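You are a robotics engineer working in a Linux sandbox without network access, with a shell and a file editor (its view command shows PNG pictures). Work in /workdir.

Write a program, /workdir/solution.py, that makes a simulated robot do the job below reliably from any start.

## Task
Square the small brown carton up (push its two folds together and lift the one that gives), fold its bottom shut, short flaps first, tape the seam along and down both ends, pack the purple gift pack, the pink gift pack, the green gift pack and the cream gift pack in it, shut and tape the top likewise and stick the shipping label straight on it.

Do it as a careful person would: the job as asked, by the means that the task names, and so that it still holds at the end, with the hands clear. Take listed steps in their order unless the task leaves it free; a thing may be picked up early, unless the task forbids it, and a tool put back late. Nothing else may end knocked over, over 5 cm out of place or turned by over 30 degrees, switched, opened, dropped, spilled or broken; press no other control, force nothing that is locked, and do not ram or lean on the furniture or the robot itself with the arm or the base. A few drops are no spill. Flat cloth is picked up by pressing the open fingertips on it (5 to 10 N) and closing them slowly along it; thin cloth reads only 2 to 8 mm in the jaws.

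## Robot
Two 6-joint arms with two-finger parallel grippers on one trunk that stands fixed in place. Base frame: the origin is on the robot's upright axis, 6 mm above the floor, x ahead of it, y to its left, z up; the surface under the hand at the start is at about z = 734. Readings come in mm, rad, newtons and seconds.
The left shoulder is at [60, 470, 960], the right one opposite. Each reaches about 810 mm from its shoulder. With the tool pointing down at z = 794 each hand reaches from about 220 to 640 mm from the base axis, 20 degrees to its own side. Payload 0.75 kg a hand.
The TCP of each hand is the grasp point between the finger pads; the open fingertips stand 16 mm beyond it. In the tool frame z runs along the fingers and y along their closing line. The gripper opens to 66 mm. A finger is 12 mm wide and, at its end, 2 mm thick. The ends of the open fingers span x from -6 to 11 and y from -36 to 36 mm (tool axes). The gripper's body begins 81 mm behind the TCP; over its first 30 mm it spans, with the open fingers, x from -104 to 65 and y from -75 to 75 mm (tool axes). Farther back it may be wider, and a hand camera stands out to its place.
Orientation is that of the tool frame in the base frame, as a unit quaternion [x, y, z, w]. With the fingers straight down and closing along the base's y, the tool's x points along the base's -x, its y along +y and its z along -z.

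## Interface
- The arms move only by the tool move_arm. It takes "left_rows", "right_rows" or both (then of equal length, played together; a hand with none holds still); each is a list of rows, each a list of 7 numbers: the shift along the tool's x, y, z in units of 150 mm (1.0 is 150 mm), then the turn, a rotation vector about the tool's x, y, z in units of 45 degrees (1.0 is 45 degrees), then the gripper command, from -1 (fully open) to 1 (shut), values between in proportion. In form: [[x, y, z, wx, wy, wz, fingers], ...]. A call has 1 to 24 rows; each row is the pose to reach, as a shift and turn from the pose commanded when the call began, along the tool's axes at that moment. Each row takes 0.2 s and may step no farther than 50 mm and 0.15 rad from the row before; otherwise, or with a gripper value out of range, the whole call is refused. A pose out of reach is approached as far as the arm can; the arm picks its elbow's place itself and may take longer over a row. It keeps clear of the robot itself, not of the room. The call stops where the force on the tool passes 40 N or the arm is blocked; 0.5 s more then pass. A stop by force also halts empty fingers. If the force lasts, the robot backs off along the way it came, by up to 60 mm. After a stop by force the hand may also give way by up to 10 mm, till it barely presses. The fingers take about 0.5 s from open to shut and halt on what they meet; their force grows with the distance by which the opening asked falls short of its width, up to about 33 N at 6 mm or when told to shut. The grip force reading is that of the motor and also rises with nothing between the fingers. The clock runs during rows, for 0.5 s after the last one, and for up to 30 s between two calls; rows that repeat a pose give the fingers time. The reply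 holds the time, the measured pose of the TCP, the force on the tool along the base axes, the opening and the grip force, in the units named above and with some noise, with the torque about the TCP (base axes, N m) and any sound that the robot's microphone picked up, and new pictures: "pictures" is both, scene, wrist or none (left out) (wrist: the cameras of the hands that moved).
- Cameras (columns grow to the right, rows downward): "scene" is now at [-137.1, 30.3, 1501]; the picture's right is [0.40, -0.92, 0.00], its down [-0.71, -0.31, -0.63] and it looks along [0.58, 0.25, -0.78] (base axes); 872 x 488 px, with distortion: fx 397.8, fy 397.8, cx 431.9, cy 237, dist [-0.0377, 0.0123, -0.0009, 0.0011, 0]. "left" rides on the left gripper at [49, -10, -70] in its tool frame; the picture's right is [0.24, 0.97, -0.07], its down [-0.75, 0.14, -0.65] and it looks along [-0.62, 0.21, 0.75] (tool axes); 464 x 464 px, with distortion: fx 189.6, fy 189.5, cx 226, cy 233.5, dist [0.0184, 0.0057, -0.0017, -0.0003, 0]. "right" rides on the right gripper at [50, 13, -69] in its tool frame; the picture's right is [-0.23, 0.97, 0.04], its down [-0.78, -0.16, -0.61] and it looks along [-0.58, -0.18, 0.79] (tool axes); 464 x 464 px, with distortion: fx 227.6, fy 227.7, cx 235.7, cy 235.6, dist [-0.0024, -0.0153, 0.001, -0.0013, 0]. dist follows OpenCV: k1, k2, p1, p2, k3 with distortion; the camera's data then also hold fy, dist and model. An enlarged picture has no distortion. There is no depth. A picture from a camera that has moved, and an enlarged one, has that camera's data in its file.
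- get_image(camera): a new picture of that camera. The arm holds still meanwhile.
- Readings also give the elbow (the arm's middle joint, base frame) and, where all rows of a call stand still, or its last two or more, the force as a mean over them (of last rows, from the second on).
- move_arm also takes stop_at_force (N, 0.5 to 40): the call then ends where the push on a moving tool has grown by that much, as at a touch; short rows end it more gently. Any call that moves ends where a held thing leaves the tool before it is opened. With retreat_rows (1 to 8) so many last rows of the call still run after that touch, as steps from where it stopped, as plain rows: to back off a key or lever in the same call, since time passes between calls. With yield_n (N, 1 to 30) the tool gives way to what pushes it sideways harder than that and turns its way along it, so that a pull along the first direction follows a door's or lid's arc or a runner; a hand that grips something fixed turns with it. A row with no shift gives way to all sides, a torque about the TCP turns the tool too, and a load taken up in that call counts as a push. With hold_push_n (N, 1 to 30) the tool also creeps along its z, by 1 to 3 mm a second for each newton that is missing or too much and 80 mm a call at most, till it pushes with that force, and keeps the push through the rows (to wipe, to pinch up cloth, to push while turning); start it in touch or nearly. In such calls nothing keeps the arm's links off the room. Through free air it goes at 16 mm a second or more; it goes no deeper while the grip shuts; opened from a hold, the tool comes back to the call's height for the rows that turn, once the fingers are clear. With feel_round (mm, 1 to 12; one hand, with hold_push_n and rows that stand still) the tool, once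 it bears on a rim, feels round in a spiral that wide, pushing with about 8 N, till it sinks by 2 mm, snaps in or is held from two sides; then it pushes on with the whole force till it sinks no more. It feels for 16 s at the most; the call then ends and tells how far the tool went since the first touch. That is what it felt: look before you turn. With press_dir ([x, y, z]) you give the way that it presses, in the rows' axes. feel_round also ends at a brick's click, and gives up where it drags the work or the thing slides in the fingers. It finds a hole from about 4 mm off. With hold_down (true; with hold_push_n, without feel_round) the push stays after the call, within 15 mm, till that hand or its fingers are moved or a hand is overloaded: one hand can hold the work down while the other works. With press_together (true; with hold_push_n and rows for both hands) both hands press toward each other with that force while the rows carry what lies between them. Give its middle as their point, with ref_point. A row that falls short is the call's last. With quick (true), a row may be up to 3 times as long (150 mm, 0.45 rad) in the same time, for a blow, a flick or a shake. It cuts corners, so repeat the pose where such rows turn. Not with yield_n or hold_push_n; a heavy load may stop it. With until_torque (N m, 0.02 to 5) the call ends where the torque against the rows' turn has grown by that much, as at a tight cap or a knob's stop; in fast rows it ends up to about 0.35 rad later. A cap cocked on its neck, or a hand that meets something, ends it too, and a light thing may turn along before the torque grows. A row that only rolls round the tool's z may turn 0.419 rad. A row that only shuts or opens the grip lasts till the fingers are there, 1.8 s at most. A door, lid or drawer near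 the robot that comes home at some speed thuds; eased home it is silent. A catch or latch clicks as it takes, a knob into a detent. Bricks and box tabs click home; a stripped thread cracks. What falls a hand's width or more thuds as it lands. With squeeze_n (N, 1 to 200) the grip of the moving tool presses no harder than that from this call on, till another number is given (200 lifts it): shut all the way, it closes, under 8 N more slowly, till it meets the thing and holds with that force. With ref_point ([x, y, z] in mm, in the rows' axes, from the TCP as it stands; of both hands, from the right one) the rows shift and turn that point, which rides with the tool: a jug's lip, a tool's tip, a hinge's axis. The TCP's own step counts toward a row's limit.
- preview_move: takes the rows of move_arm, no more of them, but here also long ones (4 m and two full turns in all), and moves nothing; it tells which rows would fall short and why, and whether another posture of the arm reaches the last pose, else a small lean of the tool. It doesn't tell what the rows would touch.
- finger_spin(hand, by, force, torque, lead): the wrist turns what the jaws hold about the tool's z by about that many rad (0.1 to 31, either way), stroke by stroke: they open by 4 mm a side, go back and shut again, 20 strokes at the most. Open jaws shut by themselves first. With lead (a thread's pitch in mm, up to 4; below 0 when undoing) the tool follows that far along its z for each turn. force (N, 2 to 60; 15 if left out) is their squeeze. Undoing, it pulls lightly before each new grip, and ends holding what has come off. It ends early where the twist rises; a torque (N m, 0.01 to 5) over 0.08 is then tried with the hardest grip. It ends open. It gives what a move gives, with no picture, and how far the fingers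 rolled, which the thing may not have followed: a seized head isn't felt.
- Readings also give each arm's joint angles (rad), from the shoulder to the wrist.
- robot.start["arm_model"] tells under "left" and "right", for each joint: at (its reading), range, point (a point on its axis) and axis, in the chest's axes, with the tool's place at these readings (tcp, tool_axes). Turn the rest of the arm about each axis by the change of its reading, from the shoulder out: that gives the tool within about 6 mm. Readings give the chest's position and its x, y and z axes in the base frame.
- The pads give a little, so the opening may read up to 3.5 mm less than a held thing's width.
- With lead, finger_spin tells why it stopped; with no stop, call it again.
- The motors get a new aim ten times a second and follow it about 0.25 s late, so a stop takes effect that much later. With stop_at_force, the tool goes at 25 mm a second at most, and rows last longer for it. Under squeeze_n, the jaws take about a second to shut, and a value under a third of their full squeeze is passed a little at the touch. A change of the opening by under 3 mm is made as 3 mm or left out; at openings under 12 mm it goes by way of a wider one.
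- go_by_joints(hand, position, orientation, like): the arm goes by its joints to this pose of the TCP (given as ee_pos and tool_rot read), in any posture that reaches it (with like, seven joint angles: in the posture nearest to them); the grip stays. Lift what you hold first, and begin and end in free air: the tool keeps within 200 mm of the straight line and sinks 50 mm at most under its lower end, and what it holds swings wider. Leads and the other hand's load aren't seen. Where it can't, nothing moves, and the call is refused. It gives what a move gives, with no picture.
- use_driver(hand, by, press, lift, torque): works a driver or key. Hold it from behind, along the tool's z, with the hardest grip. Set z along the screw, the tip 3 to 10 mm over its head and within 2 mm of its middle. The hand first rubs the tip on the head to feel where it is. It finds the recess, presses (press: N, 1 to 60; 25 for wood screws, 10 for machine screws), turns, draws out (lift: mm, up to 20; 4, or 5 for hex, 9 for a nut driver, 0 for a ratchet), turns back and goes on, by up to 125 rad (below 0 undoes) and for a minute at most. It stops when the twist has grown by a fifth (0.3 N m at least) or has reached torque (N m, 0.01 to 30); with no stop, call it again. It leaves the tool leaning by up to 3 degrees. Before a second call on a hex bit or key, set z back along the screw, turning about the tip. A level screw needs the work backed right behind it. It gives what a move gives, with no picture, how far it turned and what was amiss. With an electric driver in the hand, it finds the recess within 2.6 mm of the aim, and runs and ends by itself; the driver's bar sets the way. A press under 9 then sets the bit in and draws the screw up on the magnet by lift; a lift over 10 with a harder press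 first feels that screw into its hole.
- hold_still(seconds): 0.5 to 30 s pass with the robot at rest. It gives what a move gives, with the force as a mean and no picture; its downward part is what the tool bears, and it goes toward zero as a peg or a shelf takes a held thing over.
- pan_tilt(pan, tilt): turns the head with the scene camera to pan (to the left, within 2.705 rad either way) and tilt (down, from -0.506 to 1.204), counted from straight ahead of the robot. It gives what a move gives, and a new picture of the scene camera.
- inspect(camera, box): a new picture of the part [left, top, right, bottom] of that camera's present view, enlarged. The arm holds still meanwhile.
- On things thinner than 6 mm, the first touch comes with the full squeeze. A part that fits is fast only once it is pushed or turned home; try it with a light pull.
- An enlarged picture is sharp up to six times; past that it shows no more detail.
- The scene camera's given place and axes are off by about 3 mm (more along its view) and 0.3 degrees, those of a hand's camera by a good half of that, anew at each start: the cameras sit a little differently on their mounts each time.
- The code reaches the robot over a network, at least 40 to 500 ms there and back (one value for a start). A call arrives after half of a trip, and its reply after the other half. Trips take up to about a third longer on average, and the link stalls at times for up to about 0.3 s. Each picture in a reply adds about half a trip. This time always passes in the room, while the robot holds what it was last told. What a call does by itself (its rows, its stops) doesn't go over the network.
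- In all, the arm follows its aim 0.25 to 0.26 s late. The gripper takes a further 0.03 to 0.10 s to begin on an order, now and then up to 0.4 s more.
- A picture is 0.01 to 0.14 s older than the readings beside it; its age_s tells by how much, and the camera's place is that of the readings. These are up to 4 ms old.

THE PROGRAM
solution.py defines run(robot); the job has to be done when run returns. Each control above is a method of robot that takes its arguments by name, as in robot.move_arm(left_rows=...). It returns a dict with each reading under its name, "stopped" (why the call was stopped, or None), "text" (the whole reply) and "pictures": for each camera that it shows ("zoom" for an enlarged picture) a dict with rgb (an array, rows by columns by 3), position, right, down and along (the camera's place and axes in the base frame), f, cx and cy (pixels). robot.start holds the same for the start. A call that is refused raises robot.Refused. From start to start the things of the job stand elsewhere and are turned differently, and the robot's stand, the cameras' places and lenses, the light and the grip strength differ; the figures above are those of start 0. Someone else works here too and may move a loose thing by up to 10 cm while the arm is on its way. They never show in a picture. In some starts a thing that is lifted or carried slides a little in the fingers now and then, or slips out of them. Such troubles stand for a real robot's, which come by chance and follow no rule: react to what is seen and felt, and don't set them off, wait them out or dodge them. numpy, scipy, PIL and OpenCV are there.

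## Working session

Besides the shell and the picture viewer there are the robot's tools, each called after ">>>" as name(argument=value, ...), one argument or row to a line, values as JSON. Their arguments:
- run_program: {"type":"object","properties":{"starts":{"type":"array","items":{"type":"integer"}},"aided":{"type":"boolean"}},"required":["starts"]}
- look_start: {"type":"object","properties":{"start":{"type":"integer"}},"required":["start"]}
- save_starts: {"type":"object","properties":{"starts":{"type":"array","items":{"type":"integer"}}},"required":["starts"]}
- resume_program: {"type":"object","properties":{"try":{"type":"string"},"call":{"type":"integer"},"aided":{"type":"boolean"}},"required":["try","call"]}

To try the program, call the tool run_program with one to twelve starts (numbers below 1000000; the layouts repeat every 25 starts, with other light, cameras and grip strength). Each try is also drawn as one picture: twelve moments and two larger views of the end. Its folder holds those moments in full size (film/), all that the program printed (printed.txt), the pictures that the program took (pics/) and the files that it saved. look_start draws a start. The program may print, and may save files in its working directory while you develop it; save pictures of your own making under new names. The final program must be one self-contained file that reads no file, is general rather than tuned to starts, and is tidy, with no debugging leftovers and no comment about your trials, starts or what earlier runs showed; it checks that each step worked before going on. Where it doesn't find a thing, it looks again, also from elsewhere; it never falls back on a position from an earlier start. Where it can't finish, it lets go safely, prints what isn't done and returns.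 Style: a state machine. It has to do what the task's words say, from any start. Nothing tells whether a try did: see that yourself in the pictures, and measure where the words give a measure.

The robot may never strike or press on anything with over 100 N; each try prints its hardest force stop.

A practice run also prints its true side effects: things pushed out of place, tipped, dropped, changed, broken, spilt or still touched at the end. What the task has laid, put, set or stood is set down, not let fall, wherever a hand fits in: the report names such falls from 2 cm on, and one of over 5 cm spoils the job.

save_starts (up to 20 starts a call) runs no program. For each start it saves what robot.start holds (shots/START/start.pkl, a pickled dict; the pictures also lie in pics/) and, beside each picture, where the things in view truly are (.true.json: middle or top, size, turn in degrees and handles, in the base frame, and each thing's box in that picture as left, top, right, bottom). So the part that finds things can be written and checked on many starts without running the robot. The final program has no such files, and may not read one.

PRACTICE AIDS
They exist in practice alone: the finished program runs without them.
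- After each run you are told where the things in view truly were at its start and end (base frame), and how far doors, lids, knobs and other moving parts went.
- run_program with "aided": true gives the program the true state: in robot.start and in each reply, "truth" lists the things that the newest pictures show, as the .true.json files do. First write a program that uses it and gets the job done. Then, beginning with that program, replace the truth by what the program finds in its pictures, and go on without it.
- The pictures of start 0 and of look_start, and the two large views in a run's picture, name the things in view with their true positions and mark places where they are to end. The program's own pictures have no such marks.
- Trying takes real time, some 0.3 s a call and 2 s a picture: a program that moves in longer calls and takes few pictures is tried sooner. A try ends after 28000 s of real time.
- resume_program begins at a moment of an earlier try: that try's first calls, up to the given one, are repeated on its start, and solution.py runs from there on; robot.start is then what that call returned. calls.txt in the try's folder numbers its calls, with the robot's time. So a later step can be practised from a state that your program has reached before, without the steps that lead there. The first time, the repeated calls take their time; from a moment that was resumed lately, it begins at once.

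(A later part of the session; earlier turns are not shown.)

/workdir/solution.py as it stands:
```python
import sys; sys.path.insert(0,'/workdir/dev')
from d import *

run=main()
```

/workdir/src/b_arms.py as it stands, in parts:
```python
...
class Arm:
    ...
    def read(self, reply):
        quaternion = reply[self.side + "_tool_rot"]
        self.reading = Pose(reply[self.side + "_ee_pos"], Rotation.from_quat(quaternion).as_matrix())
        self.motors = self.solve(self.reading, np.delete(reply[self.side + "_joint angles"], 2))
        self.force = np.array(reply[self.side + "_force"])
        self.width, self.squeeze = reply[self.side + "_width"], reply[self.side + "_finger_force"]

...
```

View /workdir/v/b.png

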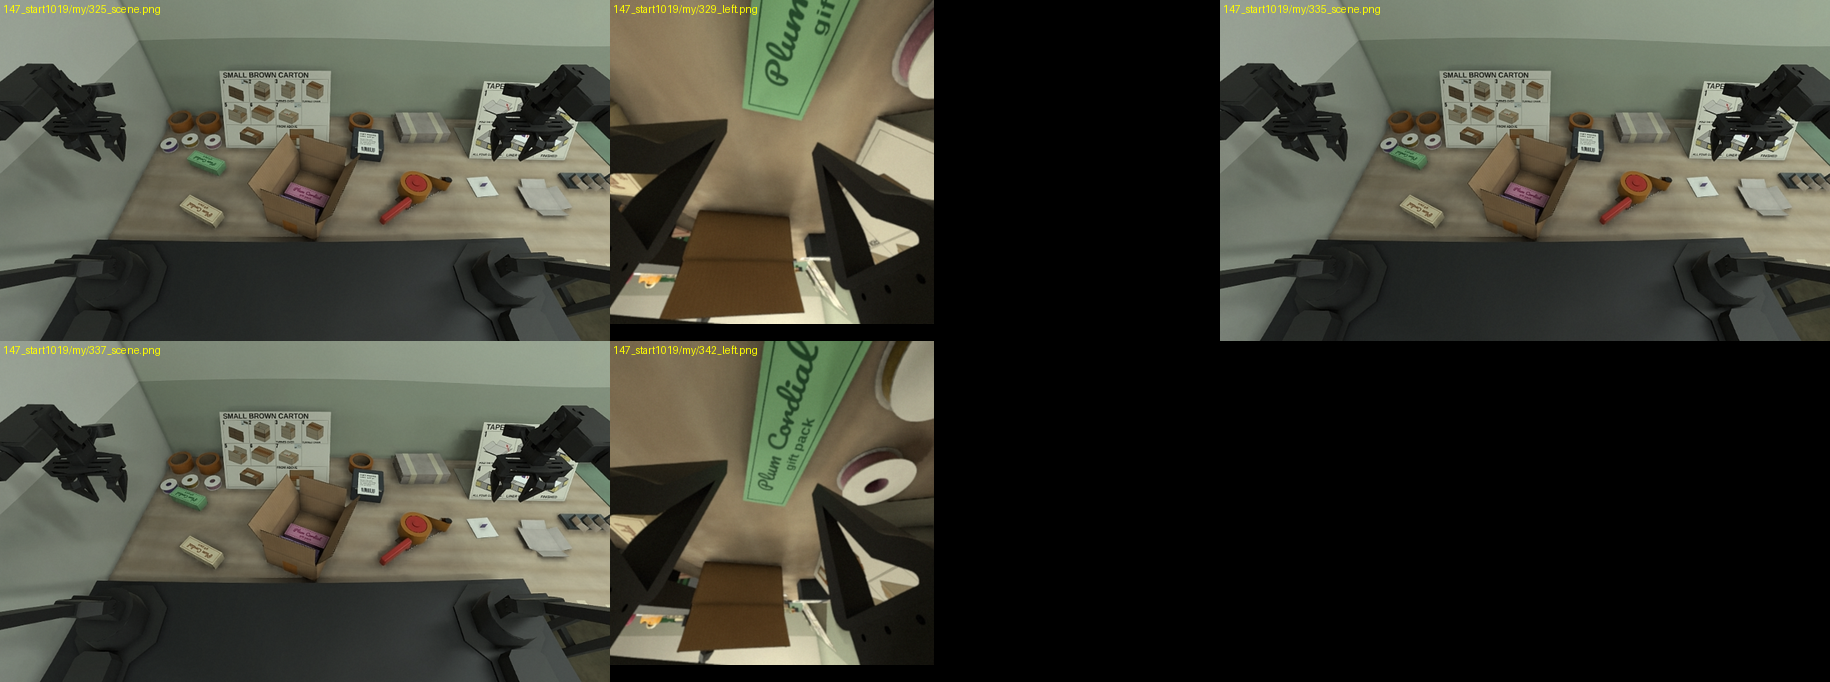

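View /workdir/v/a.png

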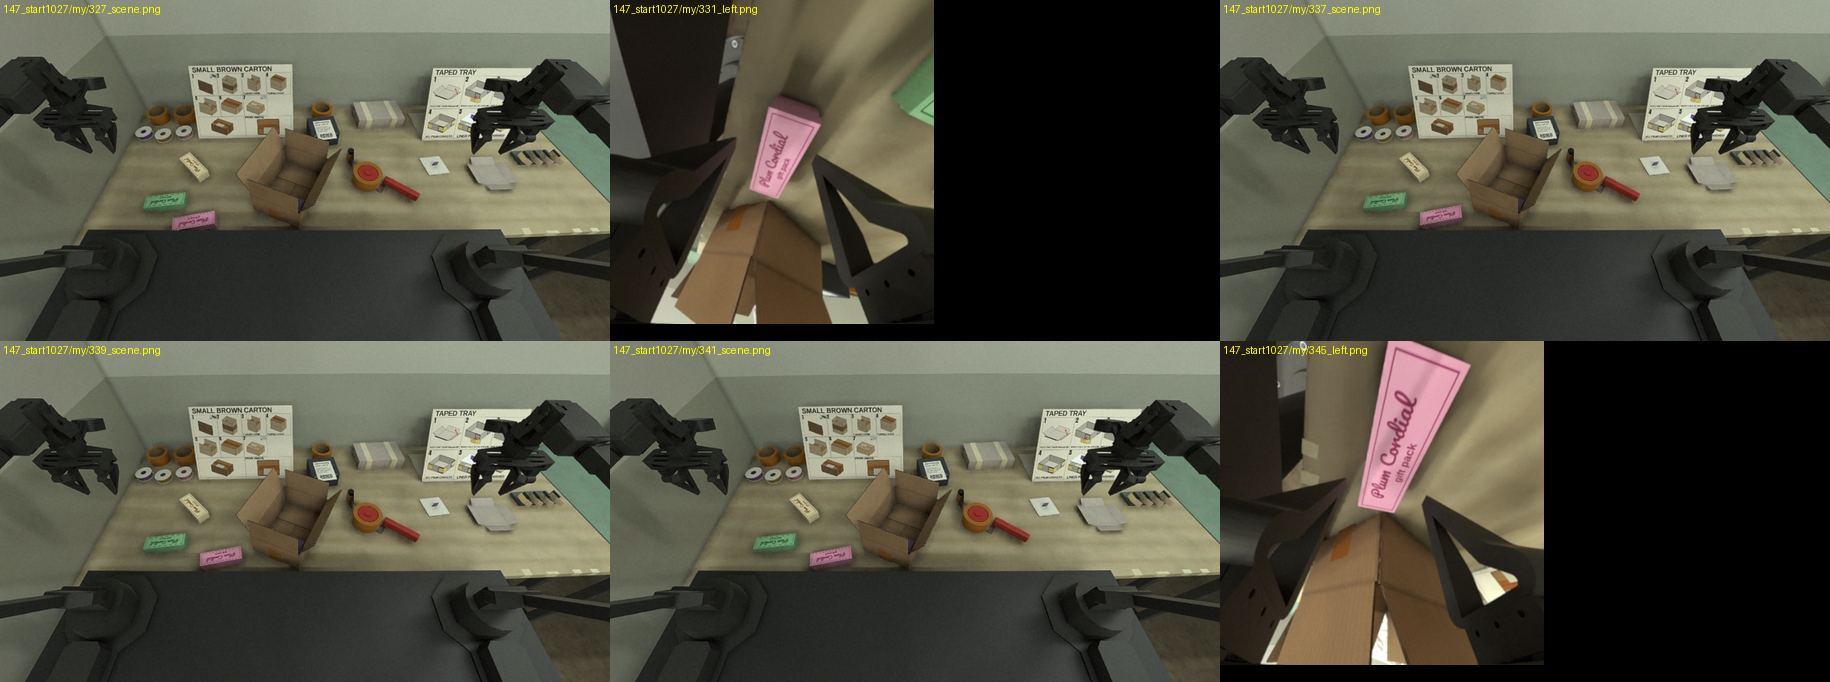

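```bash
cd /workdir && cat src/*.py > solution.py && cp solution.py old/solution_148.py && sync && python3 -c "import ast,sys; ast.parse(open('solution.py').read()); import solution; print(solution.run)" && (python3 -m pyflakes solution.py 2>&1 | head) ; grep -nE "open\(|print\(|sleep|truth|pickle|imwrite|import " solution.py; sed -n 1,470p solution.py
```

```text
<function run at 0x7f31a043d8a0>
python3.13: No module named pyflakes
5:import collections
6:import contextlib
7:import copy
8:import itertools
9:import math
10:import re
11:from dataclasses import dataclass, replace
13:import cv2
14:import numpy as np
15:from scipy import ndimage
16:from scipy.spatial.transform import Rotation
1258:            print("Not done: " + "; ".join(self.to_do) + ".")
1266:            print(f"{state.__name__}: {trouble}")
1286:                print(f"letting go: {trouble}")
"""Square up a carton, tape its bottom, pack four gift packs, tape its top and label it.

Lengths are in millimetres; angles are in degrees, but for those of the joints."""

import collections
import contextlib
import copy
import itertools
import math
import re
from dataclasses import dataclass, replace

import cv2
import numpy as np
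from scipy import ndimage
from scipy.spatial.transform import Rotation

X, Y, Z = np.eye(3)
OPEN, SHUT = -1.0, 1.0
TIP = np.array([2.0, 0.0, 16.0])
CORNERS = np.array([(*corner, 1.0) for corner in itertools.product((-1, 1), repeat=3)])


# ---------------------------------------------------------------- geometry

def vec(*values):
    return np.array(values, float)


def unit(v):
    v = np.asarray(v, float)
    return v / np.linalg.norm(v, axis=-1, keepdims=True)


def cos(degrees):
    return math.cos(math.radians(degrees))


def sin(degrees):
    return math.sin(math.radians(degrees))


def heading(v):
    return math.degrees(math.atan2(v[1], v[0]))


def wrapped(angle, period=360.0):
    return (angle + period / 2) % period - period / 2


def turn(axis, degrees):
    return from_rotvec(unit(axis) * math.radians(degrees))


def from_rotvec(v):
    return cv2.Rodrigues(np.asarray(v, float))[0]


def rotvec(matrix):
    return Rotation.from_matrix(matrix).as_rotvec()


def aim(z, x=None, y=None):
    """Axes with the given z, and with x or y as near as can be to the given one."""
    z = unit(z)
    if x is None:
        x = np.cross(y, z)
    x = unit(x - z * (z @ x))
    return np.column_stack([x, np.cross(z, x), z])


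class Pose:
    """A frame: its origin p (mm) and its axes, the columns of R."""

    def __init__(self, p=(0, 0, 0), R=None):
        self.p = np.array(p, float)
        self.R = np.eye(3) if R is None else np.array(R, float)

    @staticmethod
    def placing(local, at, R):
        """The frame with axes R whose point `local` lies at `at`."""
        return Pose(at - R @ np.asarray(local, float), R)

    def __matmul__(self, other):
        if isinstance(other, Pose):
            return Pose(self.p + self.R @ other.p, self.R @ other.R)
        return np.asarray(other, float) @ self.R.T + self.p

    @property
    def yaw(self):
        return heading(self.R[:, 0])

    def inverse(self):
        return Pose(-self.R.T @ self.p, self.R.T)

    def shifted(self, by):
        return Pose(self.p + by, self.R)

    def turned(self, axis, degrees, about=None):
        about = self.p if about is None else about
        R = turn(axis, degrees)
        return Pose(about + R @ (self.p - about), R @ self.R)

    def toward(self, other, part):
        return Pose(self.p + part * (other.p - self.p),
                    self.R @ from_rotvec(part * rotvec(self.R.T @ other.R)))

    def gap(self, other):
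        """Distance (mm) and angle (rad) to another frame."""
        return np.linalg.norm(other.p - self.p), np.linalg.norm(rotvec(self.R.T @ other.R))


def level(x, y, z, yaw=0.0):
    return Pose((x, y, z), turn(Z, yaw))


def block(pose, size):
    """A cuboid, as the 3 x 4 matrix that maps the cube from -1 to 1 onto it."""
    return np.column_stack([pose.R * np.asarray(size) / 2, pose.p])


def box(xs, ys, zs):
    """The cuboid that spans these ranges."""
    spans = np.array([xs, ys, zs], float)
    return block(Pose(spans.mean(1)), np.abs(spans[:, 1] - spans[:, 0]))


def wire(points):
    """A line through the points, as cuboids with no thickness."""
    points = np.asarray(points, float)
    return [np.column_stack([(b - a) / 2, 0 * a, 0 * a, (a + b) / 2]) for a, b in zip(points, points[1:])]


def loop(points):
    return wire([*points, points[0]])


def circle(centre, radius, count):
    return np.array([vec(*centre) + radius * turn(Z, 360 * k / count)[:, 0] for k in range(count)])


def moved(pose, blocks):
    blocks = pose.R @ np.reshape(blocks, (-1, 3, 4))
    blocks[..., 3] += pose.p
    return list(blocks)


def lattice(blocks, spacing=25.0):
    """Points all through some cuboids."""
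    points = []
    for solid in blocks:
        cuts = [np.linspace(-1, 1, math.ceil(2 * half / spacing) + 1) for half in np.linalg.norm(solid[:, :3], axis=0)]
        points.append(np.array(list(itertools.product(*cuts, [1.0]))) @ solid.T)
    return np.concatenate(points)


def distances(points, blocks):
    """For each cuboid, the distance of the nearest point; below zero if one is inside."""
    blocks = np.asarray(blocks)
    halves = np.linalg.norm(blocks[:, None, :, :3], axis=2)
    beyond = np.abs((points - blocks[:, None, :, 3]) @ blocks[:, :, :3]) / halves - halves
    return (np.linalg.norm(np.maximum(beyond, 0), axis=2) + np.minimum(beyond.max(2), 0)).min(1)


def between(ways, mm, rad):
    """Fill in lists of poses, in step with each other, so that no step is longer than given."""
    tracks = {key: [] for key in ways}
    for legs in zip(*(zip(way, way[1:]) for way in ways.values())):
        count = max(1, math.ceil((np.array([a.gap(b) for a, b in legs]) / (mm, rad)).max()))
        for track, (a, b) in zip(tracks.values(), legs):
            track += [a.toward(b, (k + 1) / count) for k in range(count)]
    return tracks

# ---------------------------------------------------------------- arms

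class Trouble(Exception):
    """A step did not work."""


class Arm:
    """One arm: its kinematics, the zero errors and the lag of its joints, and its commanded pose."""

    UPPER, FORE, HAND, CROOK = 305.8, 300.0, 199.7, 0.1959
    LOW = vec(-3.05, -1.81, 0.22, -3.05, -1.83, -3.05)
    HIGH = vec(3.05, 1.22, 3.10, 3.05, 2.19, 3.05)
    LAG = vec(0.004, 0.001, 0.001, 0.004, 0.005, 0.004)
    SOFT = vec(0.0, 5.5, 3.0, 15.0, 10.0, 40.0) * 1e-6
    PARKED = vec(0, -0.45, 1.95, 0, 1.64, 0)
    BODY = [box((-35, 20), (-75, 75), (-105, -81)), box((20, 64), (-24, 24), (-105, -67)),
            box((-110, -35), (-22, 22), (-134, -92)), box((-30, 30), (-30, 30), (-228, -105))]
    BODY_POINTS = lattice(BODY)
    FINGER_EDGE = np.array([(13.7, 43.7, -4), (10.1, 33.6, 16), (0.3, 33.1, 16), (-16.3, 37.7, -30)])

    def __init__(self, side, reply):
        self.side = side
        sign = -1.0 if side == "left" else 1.0
        self.signs = vec(sign, 1, 1, sign, 1, sign)
        self.shoulder = vec(60, -470 * sign, 960)
        self.zero = np.zeros(6)
        self.camera_offset = np.zeros(3)
        self.grip, self.load, self.held = OPEN, 0.0, []
        self.read(reply)
        self.command = self.goal = self.reading
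        self.astray = False

    def read(self, reply):
        quaternion = reply[self.side + "_tool_rot"]
        self.reading = Pose(reply[self.side + "_ee_pos"], Rotation.from_quat(quaternion).as_matrix())
        self.motors = self.solve(self.reading, np.delete(reply[self.side + "_joint angles"], 2))
        self.force = np.array(reply[self.side + "_force"])
        self.width, self.squeeze = reply[self.side + "_width"], reply[self.side + "_finger_force"]

    @property
    def joints(self):
        return self.motors + self.zero

    @property
    def pose(self):
        return self.forward(self.joints)

    def chain(self, joints):
        """The frames of the upper arm, the forearm, the wrist and the tool."""
        q = joints * self.signs
        waist = from_rotvec(Z * q[0])
        upper = Pose(self.shoulder, waist @ from_rotvec(Y * (q[1] + self.CROOK)))
        fore = Pose(upper @ (0, 0, self.UPPER), waist @ from_rotvec(Y * (q[1] + q[2])) @ from_rotvec(Z * q[3]))
        wrist = fore @ Pose((0, 0, self.FORE), from_rotvec(Y * q[4]))
        return upper, fore, wrist, wrist @ Pose((0, 0, self.HAND), from_rotvec(Z * q[5]))

    def forward(self, joints):
        return self.chain(joints)[-1]

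    def finger_blocks(self):
        steps = (((-12, 18), 11, 14), ((-34, -12), 19, 34), ((-77, -34), 30, 54))
        inner = self.width / 2 + 1
        return moved(self.pose, [box((-x, x), (k * inner, k * (inner + y)), zs) for zs, x, y in steps for k in (1, -1)])

    def blocks(self):
        """Cuboids that hold the whole arm."""
        upper, fore, _, tool = self.chain(self.joints)
        half = self.width / 2
        hand = [box((-10, 18), (-half - 14, half + 14), (-8, 22)), box((-30, 30), (-half - 36, half + 36), (-81, -8))]
        hand += [solid * np.r_[1 + 6 / np.linalg.norm(solid[:, :3], axis=0), 1] for solid in self.BODY]
        return [*moved(upper, box((-55, 55), (-50, 50), (-130, 345))),
                *moved(fore, box((-42, 42), (-48, 48), (-40, 325))), *moved(tool, hand)]

    def points(self, width):
        """Points of the hand and of what it holds, in the tool's frame."""
        rims = ((0, 2, 16), (10, 2, 16), (-8, 12, -5), (14, 12, -5), (-17, 22, -30), (20, 22, -30), (0, 36, -60))
        fingers = [(x, side * (width / 2 + y), z) for x, y, z in rims for side in (1, -1)]
        return np.concatenate([self.BODY_POINTS, fingers, *([lattice(self.held)] if self.held else [])])

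    def droop(self, joints):
        """How far the joints sag under the arm's weight and its load, and how far friction holds them back."""
        upper, fore, wrist, tool = self.chain(joints)
        axes = np.array([Z, upper.R[:, 1], upper.R[:, 1], fore.R[:, 2], fore.R[:, 1], tool.R[:, 2]])
        origins = np.array([upper.p, upper.p, fore.p, wrist.p, wrist.p, wrist.p])

        def levers(point):
            return np.cross(axes, point - origins)[:, 2] * self.signs * self.SOFT

        own = (4.5 * levers(wrist.p) + 3.6 * levers(tool.p)) * vec(1, 1, 0.8, 0.2, 0.2, 0)
        held = self.load * levers(tool @ (-60, 0, 20))
        return 0.85 * own + held, self.LAG + 0.9 * np.abs(own) + 0.25 * np.abs(held)

    def postures(self, pose):
        """The joint angles for a pose, with the wrist bent either way."""
        w = pose.p - self.HAND * pose.R[:, 2] - self.shoulder
        a, b = self.UPPER, self.FORE
        bend = math.acos(np.clip((w @ w - a * a - b * b) / (2 * a * b), -1, 1))
        lean = math.atan2(math.hypot(w[0], w[1]), w[2]) - math.atan2(b * math.sin(bend), a + b * math.cos(bend))
        base = [math.atan2(w[1], w[0]), lean - self.CROOK, bend + self.CROOK]
        M = (from_rotvec(Z * base[0]) @ from_rotvec(Y * (lean + bend))).T @ pose.R
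        wrist = vec(math.atan2(M[1, 2], M[0, 2]), math.acos(np.clip(M[2, 2], -1, 1)), math.atan2(M[2, 1], -M[2, 0]))
        flipped = wrapped(vec(wrist[0] + math.pi, -wrist[1], wrist[2] + math.pi), 2 * math.pi)
        return [np.r_[base, q] * self.signs for q in (wrist, flipped)]

    def solve(self, pose, near):
        """The joint angles for a pose, in the posture nearest to `near`."""
        both = [near + wrapped(q - near, 2 * math.pi) for q in self.postures(pose)]
        return min(both, key=lambda q: np.abs(q - near).sum())

    def leeway(self, way, joints, straight=0.15):
        """How far (rad) the joints stay from their ends, and the wrist from straight, on a way that begins so."""
        track = [joints]
        for pose in between({self: way}, 40.0, 0.15)[self]:
            track.append(self.solve(pose, track[-1]))
        track = np.array(track) - self.zero
        jerk = np.abs(np.diff(track, axis=0)).max(initial=0.0)
        bend = track[:, 2].min() + self.zero[2] - self.LOW[2] - 0.08
        return min((track - self.LOW).min(), (self.HIGH - track).min(), np.abs(track[:, 4]).min() - straight, 1.0 - jerk, bend)

    def commands(self, poses, start=None):
        """Poses to command so that the lagging joints pass through the given ones."""
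        q = self.solve(start or self.pose, self.joints)
        lead = self.solve(self.command, self.motors) + self.zero - q
        out = []
        for pose in poses:
            step = self.solve(pose, q) - q
            q = q + step
            sag, lag = self.droop(q)
            full = sag + np.sign(step) * lag
            lead = sag + (lead - sag) * np.exp(-np.abs(step).max() / 0.08)
            span = np.where((full - lead) * step > 0, 0.004, 0.05)
            lead = lead + (full - lead) * (1 - np.exp(-np.abs(step) / span))
            out.append(self.forward(q - self.zero + lead))
        return out

    def rows(self, commands, grips):
        back = self.command.inverse()
        steps = [back @ pose for pose in commands]
        return [[*(s.p / 150).tolist(), *(rotvec(s.R) / (math.pi / 4)).tolist(), float(g)] for s, g in zip(steps, grips)]

    def halted(self, on_line, commands):
        """Work out what is commanded after a stop; but for a stop on a row's line, that is only roughly known."""
        self.command = self.reading
        self.astray |= not on_line
        if on_line and len(commands) > 1:
            along = commands[-1].p - commands[-2].p
            part = (self.reading.p - commands[-1].p) @ along / max(along @ along, 1e-6)
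            self.command = commands[-1].shifted(part * along)


def opening(width):
    """The gripper command for this many millimetres."""
    return 1 - width / 33


class Rig:
    """The robot's controls, in terms of poses in the base frame. `obstacles()` gives cuboids to keep clear of."""

    PLATFORM = box((-100, 178), (-800, 800), (780, 833))

    def __init__(self, robot, obstacles):
        self.robot, self.obstacles = robot, obstacles
        self.arms = self.left, self.right = Arm("left", robot.start), Arm("right", robot.start)
        self.heard = ""

    def call(self, name, **arguments):
        try:
            reply = getattr(self.robot, name)(**arguments)
        except self.robot.Refused as refusal:
            raise Trouble(f"the robot refused: {refusal}") from refusal
        if "left_ee_pos" in reply:
            for arm in self.arms:
                arm.read(reply)
        self.heard += "".join(re.findall("heard:.*", reply["text"]))
        return reply

    def move(self, ways, mm=35.0, rad=0.12, grip=None, onward=False, **options):
        """Move arms through their lists of poses, in step. True if a stop that was asked for ended it.

        With `onward` a way begins at the last goal and not where the arm is, so a push is kept up."""
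        ways = {arm: [arm.goal if onward else arm.pose, *(way if isinstance(way, list) else [way])] for arm, way in ways.items()}
        for arm, way in ways.items():
            arm.goal, arm.grip = way[-1], arm.grip if grip is None else grip
        return self.play({arm: arm.commands(track, ways[arm][0]) for arm, track in between(ways, mm, rad).items()}, **options)

    def play(self, commands, ease=None, **options):
        """Send commanded poses as rows, split so that no row and no call is too long. `ease` is the grip at the end."""
        tracks = between({arm: [arm.command, *poses] for arm, poses in commands.items()}, 45.0, 0.14)
        while any(tracks.values()):
            grips = {arm: np.linspace(arm.grip, arm.grip if ease is None else ease, len(track) + 1)[1:25]
                     for arm, track in tracks.items()}
            rows = {arm.side + "_rows": arm.rows(track[:24], grips[arm]) for arm, track in tracks.items()}
            reply = self.call("move_arm", **rows, **options)
            why = reply["stopped"] or "".join(re.findall(".*out of reach.*", reply["text"]))
            done = int(next(iter(re.findall(r"row (\d+)", why)), 24))
            for arm in self.arms:
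                sent = [arm.command, *tracks.get(arm, [])[:done]]
                arm.command, arm.grip = sent[-1], grips.get(arm, [arm.grip])[:done][-1]
                arm.astray |= f"{arm.side} hand out of reach" in reply["text"]
                if reply["stopped"]:
                    arm.halted("row's line" in why, sent)
            if "row's line" in why:
                return True
            if why and not ("left the tool" in why and not any(arm.held for arm in tracks)):
                raise Trouble(why.split(";")[0])
            tracks = {arm: track[done - bool(why):] for arm, track in tracks.items()}
        return False

    def settle(self, goals, within=1.5):
        """Correct what is left between the arms and their goals."""
        for _ in range(2):
            off = {arm: goal for arm, goal in goals.items() if arm.pose.gap(goal)[0] > within}
            if off:
                self.move(off)

    def fingers(self, arms, grip, **options):
        for arm in arms:
            arm.grip = grip
        self.play({arm: [arm.command] * 3 for arm in arms}, **options)

    def touch(self, arm, by):
        """Go slowly until the tool meets something firm. True if it did."""
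        return self.move({arm: arm.pose.shifted(by)}, mm=3.0, stop_at_force=10.0)

    def press(self, arm, newtons):
        """Lean down on what the hand touches."""
        for _ in range(6):
            missing = newtons - arm.force[2]
            if missing > 2:
                self.play({arm: [arm.command.shifted(-Z * min(8, missing / 1.3) * k / 3) for k in (1, 2, 3)]})

    def clearance(self, arm, poses, obstacles, width):
        """How far the hand stays from each obstacle on its way through the poses."""
        points = arm.points(width)
        return np.min([distances(pose @ points, obstacles) for pose in [poses[0], *between({arm: poses}, 30.0, 0.2)[arm]]], axis=0)

    def travel(self, arm, joints):
        """Go by the joints, on the shortest of a few routes that keeps clear of everything.

        Rows cannot steer a nearly straight wrist, so the arm swings across such stretches where it can."""
        start = arm.joints
        obstacles = [*self.obstacles(), *(self.right if arm is self.left else self.left).blocks()]

        def drawn_back(q, part):
            return np.r_[q[:3] + part * (arm.PARKED[:3] - q[:3]), q[3:]]

        def room(route):
            return self.clearance(arm, [arm.forward(q) for q in route], obstacles, arm.width)

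        wanted = np.minimum(np.minimum(room([start]), room([joints])) - 2, 30)
        routes = []
        for a, b in sorted(itertools.product((0, 0.3, 0.6, 1), repeat=2), key=sum):
            stops = [start, drawn_back(start, a), drawn_back(joints, b), joints]
            route = [q for p, r in zip(stops, stops[1:]) for q in np.linspace(p, r, math.ceil(np.abs(r - p).max() / 0.09) + 1)[1:]]
            routes.append(((room(route or [joints]) - wanted).min(), route))
            if routes[-1][0] >= 0:
                break
        for straight, leg in itertools.groupby(max(routes, key=lambda r: r[0])[1], lambda q: abs(q[4]) < 0.3):
            leg = list(leg)
            if straight:
                with contextlib.suppress(Trouble):
                    self.swing(arm, leg[-1])
                    continue
            self.play({arm: arm.commands([arm.forward(q) for q in leg])})
        if np.abs(arm.joints - joints).max() > 0.5:
            self.swing(arm, joints)
        elif arm.astray:
            with contextlib.suppress(Trouble):
                self.swing(arm, joints)

    def swing(self, arm, joints):
        """Let the robot take the arm into this posture; after that the commanded pose is known for sure."""
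        pose = arm.forward(joints - arm.zero)
        reply = self.call("go_by_joints", hand=arm.side, position=pose.p.tolist(),
                          orientation=Rotation.from_matrix(pose.R).as_quat().tolist(),
                          like=np.insert(joints - arm.zero, 2, 0.0).tolist())
        arm.command, arm.astray = arm.reading if reply["stopped"] else pose, False

    def begin(self, arm, *ways, ample=0.25):
        """Travel to the beginning of the way that suits the arm best, the earlier the better, and give that way.

        Leeway beyond `ample` counts for nothing."""
        options = [(way, q, arm.leeway(way, q), 0.003 * rank + 0.04 * ample * np.abs(q - arm.joints).sum())
                   for rank, way in enumerate(ways) for q in arm.postures(way[0])]
        options = [option for option in options if option[2] > 0]
        if not options:
            raise Trouble(f"the {arm.side} hand does not reach there")
        way, joints, _, _ = max(options, key=lambda option: min(option[2], ample) - option[3])
        self.travel(arm, joints)
        return way

    def park(self, *arms):
        for arm in arms:
            if arm.astray or np.abs(arm.joints - arm.PARKED).max() > 0.1:
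                self.travel(arm, arm.PARKED)
```

>>> run_program(
  starts=[1031,1032,1033,1034,1035,1036,1037,1038,1039,1040,1041,1042],
)

```text
start 1031: the program ran to its end; ended at 1106 s after 554 calls; force stops 0; side effects: none; picture: runs/148_start1031/film.png
truly, at the start (base frame, mm): small brown carton middle [354.0, 74.0, 749.0], turned -92.0 degrees; purple gift pack middle [530.0, 365.0, 766.0], turned -71.0 degrees; small brown carton inside top [309.0, 76.0, 836.0], turned -92.0 degrees; pink gift pack middle [256.0, 331.0, 766.0], turned -67.0 degrees; green gift pack middle [412.0, 406.0, 766.0], turned 58.0 degrees; cream gift pack middle [561.0, 96.0, 766.0], turned -92.0 degrees; shipping label middle [582.0, -240.0, 822.0], turned -92.0 degrees; white liner pad middle [424.0, -694.0, 760.0], turned -86.0 degrees; grey tray blank fourth wall middle [368.0, -837.0, 755.0], turned to 24.5 degrees (shut 90.0, open 0.0); red tape gun middle [370.0, -389.0, 776.0], turned 68.0 degrees; small brown carton left wall middle [355.0, 109.0, 756.0], turned to 2.0 degrees (shut 90.0, open 0.0); small brown carton left top flap middle [445.0, 106.0, 756.0], turned to 0.0 degrees (shut 90.0, open 0.0); grey tray blank third wall middle [430.0, -904.0, 755.0], turned to 24.5 degrees (shut 90.0, open 0.0); grey tray blank middle [366.0, -902.0, 748.0], turned -92.0 degrees; small brown carton left bottom flap middle [265.0, 113.0, 756.0], turned to 0.0 degrees (shut 90.0, open 0.0); grey tray blank first wall middle [301.0, -899.0, 755.0], turned to 24.5 degrees (shut 90.0, open 0.0)
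truly, at the end (base frame, mm): small brown carton middle [387.0, -2.0, 800.0], turned -175.0 degrees; purple gift pack middle [317.0, 73.0, 773.0], turned -84.0 degrees; pink gift pack middle [381.0, 82.0, 770.0], turned -85.0 degrees; green gift pack middle [309.0, 77.0, 811.0], turned 94.0 degrees; cream gift pack middle [373.0, 85.0, 807.0], turned -85.0 degrees; shipping label middle [380.0, 48.0, 853.0], turned -85.0 degrees; red tape gun middle [371.0, -387.0, 776.0], turned 67.0 degrees; small brown carton back wall middle [371.0, 171.0, 800.0], turned to 89.9 degrees (shut 90.0, open 0.0); small brown carton back top flap middle [375.0, 128.0, 850.0], turned to 90.1 degrees (shut 90.0, open 0.0); white liner pad middle [424.0, -694.0, 760.0], turned -86.0 degrees
truly, parts that move: grey tray blank fourth wall turns from 90 (shut) to 0 (open) degrees: 24.5 at the start, 24.5 to 24.5 on the way, 24.5 at the end; small brown carton left wall turns from 90 (shut) to 0 (open) degrees: 2 at the start, 2 to 133.4 on the way, 90.1 at the end; small brown carton left top flap turns from 90 (shut) to 0 (open) degrees: 0 at the start, 0 to 158.5 on the way, 89.9 at the end; grey tray blank third wall turns from 90 (shut) to 0 (open) degrees: 24.5 at the start, 24.5 to 24.5 on the way, 24.5 at the end; small brown carton left bottom flap turns from 90 (shut) to 0 (open) degrees: 0 at the start, -1.8 to 162.2 on the way, 89.7 at the end; grey tray blank first wall turns from 90 (shut) to 0 (open) degrees: 24.5 at the start, 24.5 to 24.5 on the way, 24.5 at the end; grey tray blank second wall turns from 90 (shut) to 0 (open) degrees: 24.5 at the start, 24.5 to 24.5 on the way, 24.5 at the end; small brown carton front bottom flap turns from 90 (shut) to 0 (open) degrees: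 0 at the start, -0.1 to 90.4 on the way, 90 at the end
put_gun_back: stopped in row 10 (right hand): the held thing left the tool
check_gun_back: the tape gun was not back in its place

start 1032: the program ran to its end; ended at 1166 s after 504 calls; force stops 0; side effects: none; picture: runs/148_start1032/film.png
truly, at the start (base frame, mm): small brown carton middle [364.0, 169.0, 742.0], turned -86.0 degrees; purple gift pack middle [247.0, 386.0, 759.0], turned -74.0 degrees; small brown carton inside top [319.0, 166.0, 829.0], turned -86.0 degrees; pink gift pack middle [539.0, 482.0, 759.0], turned 85.0 degrees; green gift pack middle [561.0, 296.0, 759.0], turned -101.0 degrees; cream gift pack middle [409.0, 392.0, 759.0], turned -30.0 degrees; shipping label middle [624.0, -118.0, 816.0], turned -86.0 degrees; small brown carton back bottom flap middle [282.0, -6.0, 752.0], turned to 0.0 degrees (shut 90.0, open 0.0); small brown carton back wall middle [375.0, 0.0, 752.0], turned to 178.0 degrees (shut 90.0, open 0.0); small brown carton front bottom flap middle [270.0, 163.0, 742.0], turned to 0.0 degrees (shut 90.0, open 0.0); small brown carton back top flap middle [469.0, 6.0, 752.0], turned to 0.0 degrees (shut 90.0, open 0.0); small brown carton left bottom flap middle [272.0, 198.0, 749.0], turned to 0.0 degrees (shut 90.0, open 0.0); small brown carton left wall middle [361.0, 205.0, 749.0], turned to 2.0 degrees (shut 90.0, open 0.0); small brown carton front top flap middle [457.0, 176.0, 742.0], turned to 0.0 degrees (shut 90.0, open 0.0); small brown carton left top flap middle [451.0, 211.0, 749.0], turned to 0.0 degrees (shut 90.0, open 0.0); red tape gun middle [421.0, -283.0, 769.0], turned 30.0 degrees
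truly, at the end (base frame, mm): small brown carton middle [395.0, -5.0, 793.0], turned -176.0 degrees; purple gift pack middle [322.0, 80.0, 766.0], turned -85.0 degrees; green gift pack middle [315.0, 76.0, 802.0], turned -85.0 degrees; cream gift pack middle [381.0, 82.0, 799.0], turned -86.0 degrees; shipping label middle [388.0, 45.0, 845.0], turned -87.0 degrees; red tape gun middle [426.0, -283.0, 769.0], turned 28.0 degrees; white liner pad middle [516.0, -587.0, 753.0], turned -80.0 degrees; small brown carton back wall middle [380.0, 168.0, 793.0], turned to 90.8 degrees (shut 90.0, open 0.0); small brown carton back top flap middle [383.0, 125.0, 843.0], turned to 90.1 degrees (shut 90.0, open 0.0)
truly, parts that move: small brown carton back bottom flap turns from 90 (shut) to 0 (open) degrees: 0 at the start, 0 to 90.3 on the way, 90 at the end; small brown carton back wall turns from 90 (shut) to 0 (open) degrees: 178 at the start, 45.8 to 178 on the way, 90.8 at the end; small brown carton front bottom flap turns from 90 (shut) to 0 (open) degrees: 0 at the start, -0.1 to 90.5 on the way, 90 at the end; small brown carton back top flap turns from 90 (shut) to 0 (open) degrees: 0 at the start, -48.8 to 90.2 on the way, 90.1 at the end; small brown carton left bottom flap turns from 90 (shut) to 0 (open) degrees: 0 at the start, -0.8 to 164.5 on the way, 91 at the end; small brown carton left wall turns from 90 (shut) to 0 (open) degrees: 2 at the start, 2 to 134.2 on the way, 89.2 at the end; small brown carton front top flap turns from 90 (shut) to 0 (open) degrees: 0 at the start, -48 to 90.3 on the way, 90.1 at the end; small brown carton left top flap turns from 90 (shut) to 0 (open) degrees: 0 at the start, 0 to 159.4 on the way, 89.8 at the end

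start 1033: the program ran to its end; ended at 1145 s after 522 calls; force stops 0; side effects: none; picture: runs/148_start1033/film.png
truly, at the start (base frame, mm): small brown carton middle [396.0, 60.0, 732.0], turned -76.0 degrees; purple gift pack middle [261.0, 321.0, 748.0], turned -103.0 degrees; small brown carton inside top [353.0, 50.0, 819.0], turned -76.0 degrees; pink gift pack middle [352.0, 308.0, 748.0], turned -78.0 degrees; green gift pack middle [598.0, 334.0, 748.0], turned -50.0 degrees; cream gift pack middle [468.0, 358.0, 748.0], turned -102.0 degrees; shipping label middle [670.0, -206.0, 806.0], turned -91.0 degrees; small brown carton back bottom flap middle [345.0, -127.0, 742.0], turned to 0.0 degrees (shut 90.0, open 0.0); small brown carton front bottom flap middle [305.0, 38.0, 732.0], turned to 0.0 degrees (shut 90.0, open 0.0); small brown carton back wall middle [437.0, -105.0, 742.0], turned to 178.0 degrees (shut 90.0, open 0.0); small brown carton left bottom flap middle [300.0, 73.0, 739.0], turned to 0.0 degrees (shut 90.0, open 0.0); small brown carton left wall middle [388.0, 94.0, 739.0], turned to 2.0 degrees (shut 90.0, open 0.0); small brown carton back top flap middle [528.0, -82.0, 742.0], turned to 0.0 degrees (shut 90.0, open 0.0); small brown carton front top flap middle [487.0, 83.0, 732.0], turned to 0.0 degrees (shut 90.0, open 0.0); small brown carton left top flap middle [475.0, 116.0, 739.0], turned to 0.0 degrees (shut 90.0, open 0.0); pink ribbon reel middle [660.0, 396.0, 742.0], turned -86.0 degrees
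truly, at the end (base frame, mm): small brown carton middle [388.0, -5.0, 783.0], turned -176.0 degrees; purple gift pack middle [321.0, 76.0, 755.0], turned -84.0 degrees; pink gift pack middle [384.0, 82.0, 751.0], turned -86.0 degrees; green gift pack middle [308.0, 78.0, 790.0], turned -85.0 degrees; cream gift pack middle [376.0, 83.0, 786.0], turned -86.0 degrees; shipping label middle [379.0, 43.0, 835.0], turned -87.0 degrees; red tape gun middle [493.0, -389.0, 759.0], turned 6.0 degrees; small brown carton back wall middle [374.0, 168.0, 783.0], turned to 90.6 degrees (shut 90.0, open 0.0); small brown carton back top flap middle [377.0, 125.0, 834.0], turned to 89.8 degrees (shut 90.0, open 0.0)
truly, parts that move: small brown carton back bottom flap turns from 90 (shut) to 0 (open) degrees: 0 at the start, -0.2 to 90.2 on the way, 90 at the end; small brown carton front bottom flap turns from 90 (shut) to 0 (open) degrees: 0 at the start, 0 to 90.5 on the way, 90 at the end; small brown carton back wall turns from 90 (shut) to 0 (open) degrees: 178 at the start, 46.5 to 178 on the way, 90.6 at the end; small brown carton left bottom flap turns from 90 (shut) to 0 (open) degrees: 0 at the start, -1.9 to 162.8 on the way, 89.9 at the end; small brown carton left wall turns from 90 (shut) to 0 (open) degrees: 2 at the start, 2 to 133.5 on the way, 89.4 at the end; small brown carton back top flap turns from 90 (shut) to 0 (open) degrees: 0 at the start, -49 to 89.9 on the way, 89.8 at the end; small brown carton front top flap turns from 90 (shut) to 0 (open) degrees: 0 at the start, -49 to 90.3 on the way, 90.1 at the end; small brown carton left top flap turns from 90 (shut) to 0 (open) degrees: 0 at the start, 0 to 160.2 on the way, 89.8 at the end

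start 1034: the program ran to its end; ended at 998 s after 505 calls; force stops 0; side effects: none; picture: runs/148_start1034/film.png
truly, at the start (base frame, mm): small brown carton middle [338.0, 129.0, 751.0], turned -91.0 degrees; purple gift pack middle [581.0, 420.0, 769.0], turned -73.0 degrees; small brown carton inside top [294.0, 130.0, 838.0], turned -91.0 degrees; pink gift pack middle [377.0, 424.0, 769.0], turned -78.0 degrees; green gift pack middle [467.0, 422.0, 769.0], turned -95.0 degrees; cream gift pack middle [271.0, 407.0, 769.0], turned 70.0 degrees; shipping label middle [648.0, -127.0, 825.0], turned -83.0 degrees; small brown carton back bottom flap middle [241.0, -39.0, 761.0], turned to 0.0 degrees (shut 90.0, open 0.0); small brown carton back wall middle [335.0, -41.0, 761.0], turned to 178.0 degrees (shut 90.0, open 0.0); small brown carton front bottom flap middle [244.0, 131.0, 751.0], turned to 0.0 degrees (shut 90.0, open 0.0); small brown carton left bottom flap middle [249.0, 166.0, 758.0], turned to 0.0 degrees (shut 90.0, open 0.0); small brown carton left wall middle [339.0, 164.0, 758.0], turned to 2.0 degrees (shut 90.0, open 0.0); small brown carton back top flap middle [429.0, -43.0, 761.0], turned to 0.0 degrees (shut 90.0, open 0.0); small brown carton front top flap middle [432.0, 127.0, 751.0], turned to 0.0 degrees (shut 90.0, open 0.0); small brown carton left top flap middle [429.0, 162.0, 758.0], turned to 0.0 degrees (shut 90.0, open 0.0); pink ribbon reel middle [668.0, 466.0, 761.0], turned -130.0 degrees
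truly, at the end (base frame, mm): small brown carton middle [394.0, -8.0, 802.0], turned -175.0 degrees; purple gift pack middle [326.0, 67.0, 776.0], turned -85.0 degrees; pink gift pack middle [389.0, 82.0, 772.0], turned -85.0 degrees; green gift pack middle [317.0, 74.0, 813.0], turned -86.0 degrees; cream gift pack middle [381.0, 80.0, 810.0], turned 96.0 degrees; shipping label middle [389.0, 42.0, 855.0], turned -85.0 degrees; red tape gun middle [442.0, -343.0, 779.0], turned 9.0 degrees; small brown carton back wall middle [379.0, 165.0, 802.0], turned to 89.8 degrees (shut 90.0, open 0.0); small brown carton back top flap middle [383.0, 122.0, 853.0], turned to 90.2 degrees (shut 90.0, open 0.0); white liner pad middle [528.0, -599.0, 763.0], turned -82.0 degrees
truly, parts that move: small brown carton back bottom flap turns from 90 (shut) to 0 (open) degrees: 0 at the start, -1.2 to 90.3 on the way, 90 at the end; small brown carton back wall turns from 90 (shut) to 0 (open) degrees: 178 at the start, 47.2 to 178 on the way, 89.8 at the end; small brown carton front bottom flap turns from 90 (shut) to 0 (open) degrees: 0 at the start, -0.1 to 90.4 on the way, 90 at the end; small brown carton left bottom flap turns from 90 (shut) to 0 (open) degrees: 0 at the start, -1.7 to 164.7 on the way, 89.7 at the end; small brown carton left wall turns from 90 (shut) to 0 (open) degrees: 2 at the start, 2 to 132.8 on the way, 90.2 at the end; small brown carton back top flap turns from 90 (shut) to 0 (open) degrees: 0 at the start, -47.1 to 90.3 on the way, 90.2 at the end; small brown carton front top flap turns from 90 (shut) to 0 (open) degrees: 0 at the start, -47.9 to 90.3 on the way, 90.1 at the end; small brown carton left top flap turns from 90 (shut) to 0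 (open) degrees: 0 at the start, 0 to 158.8 on the way, 89.9 at the end

start 1035: the program ran to its end; ended at 1064 s after 520 calls; force stops 0; side effects: none; picture: runs/148_start1035/film.png
truly, at the start (base frame, mm): small brown carton middle [459.0, 102.0, 746.0], turned -90.0 degrees; purple gift pack middle [666.0, 204.0, 762.0], turned -91.0 degrees; small brown carton inside top [415.0, 101.0, 833.0], turned -90.0 degrees; pink gift pack middle [570.0, 388.0, 762.0], turned -126.0 degrees; green gift pack middle [425.0, 408.0, 762.0], turned -95.0 degrees; cream gift pack middle [287.0, 374.0, 762.0], turned -97.0 degrees; shipping label middle [648.0, -204.0, 819.0], turned -91.0 degrees; small brown carton back bottom flap middle [367.0, -69.0, 756.0], turned to 0.0 degrees (shut 90.0, open 0.0); small brown carton front bottom flap middle [365.0, 101.0, 746.0], turned to 0.0 degrees (shut 90.0, open 0.0); small brown carton left bottom flap middle [369.0, 136.0, 753.0], turned to 0.0 degrees (shut 90.0, open 0.0); small brown carton back wall middle [461.0, -68.0, 756.0], turned to 178.0 degrees (shut 90.0, open 0.0); small brown carton left wall middle [459.0, 137.0, 753.0], turned to 2.0 degrees (shut 90.0, open 0.0); small brown carton back top flap middle [555.0, -67.0, 756.0], turned to 0.0 degrees (shut 90.0, open 0.0); small brown carton front top flap middle [553.0, 103.0, 746.0], turned to 0.0 degrees (shut 90.0, open 0.0); small brown carton left top flap middle [549.0, 138.0, 753.0], turned to 0.0 degrees (shut 90.0, open 0.0); red tape gun middle [430.0, -260.0, 773.0], turned -1.0 degrees
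truly, at the end (base frame, mm): small brown carton middle [389.0, 2.0, 797.0], turned -175.0 degrees; purple gift pack middle [319.0, 86.0, 769.0], turned -85.0 degrees; pink gift pack middle [382.0, 90.0, 765.0], turned -85.0 degrees; green gift pack middle [311.0, 80.0, 804.0], turned -84.0 degrees; cream gift pack middle [377.0, 86.0, 801.0], turned -84.0 degrees; shipping label middle [381.0, 49.0, 850.0], turned -84.0 degrees; red tape gun middle [433.0, -263.0, 773.0], turned -2.0 degrees; white liner pad middle [475.0, -635.0, 758.0], turned -88.0 degrees; small brown carton back wall middle [372.0, 175.0, 797.0], turned to 90.5 degrees (shut 90.0, open 0.0); small brown carton back top flap middle [376.0, 132.0, 847.0], turned to 90.1 degrees (shut 90.0, open 0.0)
truly, parts that move: small brown carton back bottom flap turns from 90 (shut) to 0 (open) degrees: 0 at the start, 0 to 90.3 on the way, 90 at the end; small brown carton front bottom flap turns from 90 (shut) to 0 (open) degrees: 0 at the start, 0 to 90.4 on the way, 90 at the end; small brown carton left bottom flap turns from 90 (shut) to 0 (open) degrees: 0 at the start, -1.5 to 163.2 on the way, 89.7 at the end; small brown carton back wall turns from 90 (shut) to 0 (open) degrees: 178 at the start, 45.6 to 178 on the way, 90.5 at the end; small brown carton left wall turns from 90 (shut) to 0 (open) degrees: 2 at the start, 2 to 134.4 on the way, 89.5 at the end; small brown carton back top flap turns from 90 (shut) to 0 (open) degrees: 0 at the start, -31.5 to 90.2 on the way, 90.1 at the end; small brown carton front top flap turns from 90 (shut) to 0 (open) degrees: 0 at the start, -32.4 to 90.3 on the way, 90.1 at the end; small brown carton left top flap turns from 90 (shut) to 0 (open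) degrees: 0 at the start, 0 to 160.7 on the way, 89.9 at the end

start 1036: the program ran to its end; ended at 1127 s after 526 calls; force stops 0; side effects: none; picture: runs/148_start1036/film.png
truly, at the start (base frame, mm): small brown carton middle [387.0, 170.0, 746.0], turned -61.0 degrees; purple gift pack middle [467.0, 467.0, 763.0], turned 86.0 degrees; small brown carton inside top [347.0, 149.0, 833.0], turned -61.0 degrees; pink gift pack middle [399.0, 444.0, 763.0], turned -90.0 degrees; green gift pack middle [555.0, 512.0, 763.0], turned -95.0 degrees; cream gift pack middle [280.0, 416.0, 763.0], turned -89.0 degrees; shipping label middle [622.0, -161.0, 820.0], turned -95.0 degrees; small brown carton back bottom flap middle [386.0, -24.0, 756.0], turned to 0.0 degrees (shut 90.0, open 0.0); small brown carton back wall middle [468.0, 21.0, 756.0], turned to 178.0 degrees (shut 90.0, open 0.0); small brown carton front bottom flap middle [304.0, 125.0, 746.0], turned to 0.0 degrees (shut 90.0, open 0.0); small brown carton left bottom flap middle [291.0, 158.0, 753.0], turned to 0.0 degrees (shut 90.0, open 0.0); small brown carton left wall middle [370.0, 201.0, 753.0], turned to 2.0 degrees (shut 90.0, open 0.0); small brown carton back top flap middle [550.0, 66.0, 756.0], turned to 0.0 degrees (shut 90.0, open 0.0); small brown carton front top flap middle [469.0, 215.0, 746.0], turned to 0.0 degrees (shut 90.0, open 0.0); small brown carton left top flap middle [449.0, 244.0, 753.0], turned to 0.0 degrees (shut 90.0, open 0.0); red tape gun middle [392.0, -271.0, 774.0], turned -13.0 degrees
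truly, at the end (base frame, mm): small brown carton middle [392.0, -9.0, 797.0], turned -177.0 degrees; purple gift pack middle [322.0, 71.0, 770.0], turned 95.0 degrees; pink gift pack middle [385.0, 76.0, 767.0], turned -87.0 degrees; green gift pack middle [310.0, 67.0, 807.0], turned -86.0 degrees; cream gift pack middle [378.0, 75.0, 803.0], turned -86.0 degrees; shipping label middle [389.0, 41.0, 850.0], turned -84.0 degrees; red tape gun middle [397.0, -269.0, 774.0], turned -16.0 degrees; white liner pad middle [480.0, -590.0, 757.0], turned -85.0 degrees; small brown carton back wall middle [381.0, 164.0, 797.0], turned to 90.5 degrees (shut 90.0, open 0.0); small brown carton back top flap middle [383.0, 121.0, 848.0], turned to 89.8 degrees (shut 90.0, open 0.0); grey tray blank fourth wall middle [428.0, -735.0, 753.0], turned to 24.5 degrees (shut 90.0, open 0.0)
truly, parts that move: small brown carton back bottom flap turns from 90 (shut) to 0 (open) degrees: 0 at the start, 0 to 90.3 on the way, 90 at the end; small brown carton back wall turns from 90 (shut) to 0 (open) degrees: 178 at the start, 47.1 to 178 on the way, 90.5 at the end; small brown carton front bottom flap turns from 90 (shut) to 0 (open) degrees: 0 at the start, -0.2 to 90.5 on the way, 90 at the end; small brown carton left bottom flap turns from 90 (shut) to 0 (open) degrees: 0 at the start, -0.8 to 164 on the way, 90.2 at the end; small brown carton left wall turns from 90 (shut) to 0 (open) degrees: 2 at the start, 2 to 132.9 on the way, 89.5 at the end; small brown carton back top flap turns from 90 (shut) to 0 (open) degrees: 0 at the start, -32.4 to 89.8 on the way, 89.8 at the end; small brown carton front top flap turns from 90 (shut) to 0 (open) degrees: 0 at the start,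 -32.1 to 90.3 on the way, 90.1 at the end; small brown carton left top flap turns from 90 (shut) to 0 (open) degrees: 0 at the start, 0 to 161.2 on the way, 89.8 at the end

start 1037: the program ran to its end; ended at 1231 s after 494 calls; force stops 0; side effects: none; picture: runs/148_start1037/film.png
truly, at the start (base frame, mm): small brown carton middle [443.0, 128.0, 744.0], turned -110.0 degrees; purple gift pack middle [381.0, 360.0, 759.0], turned -88.0 degrees; small brown carton inside top [401.0, 143.0, 831.0], turned -110.0 degrees; pink gift pack middle [571.0, 357.0, 759.0], turned -70.0 degrees; green gift pack middle [278.0, 361.0, 759.0], turned 103.0 degrees; cream gift pack middle [487.0, 364.0, 759.0], turned 106.0 degrees; shipping label middle [587.0, -195.0, 818.0], turned -84.0 degrees; small brown carton back bottom flap middle [296.0, 0.0, 754.0], turned to 0.0 degrees (shut 90.0, open 0.0); small brown carton back wall middle [385.0, -32.0, 754.0], turned to 178.0 degrees (shut 90.0, open 0.0); small brown carton front bottom flap middle [354.0, 160.0, 744.0], turned to 0.0 degrees (shut 90.0, open 0.0); small brown carton back top flap middle [473.0, -64.0, 754.0], turned to 0.0 degrees (shut 90.0, open 0.0); small brown carton left bottom flap middle [370.0, 192.0, 751.0], turned to 0.0 degrees (shut 90.0, open 0.0); small brown carton left wall middle [455.0, 161.0, 751.0], turned to 2.0 degrees (shut 90.0, open 0.0); small brown carton front top flap middle [531.0, 96.0, 744.0], turned to 0.0 degrees (shut 90.0, open 0.0); small brown carton left top flap middle [539.0, 131.0, 751.0], turned to 0.0 degrees (shut 90.0, open 0.0); pink ribbon reel middle [672.0, 405.0, 753.0], turned -78.0 degrees
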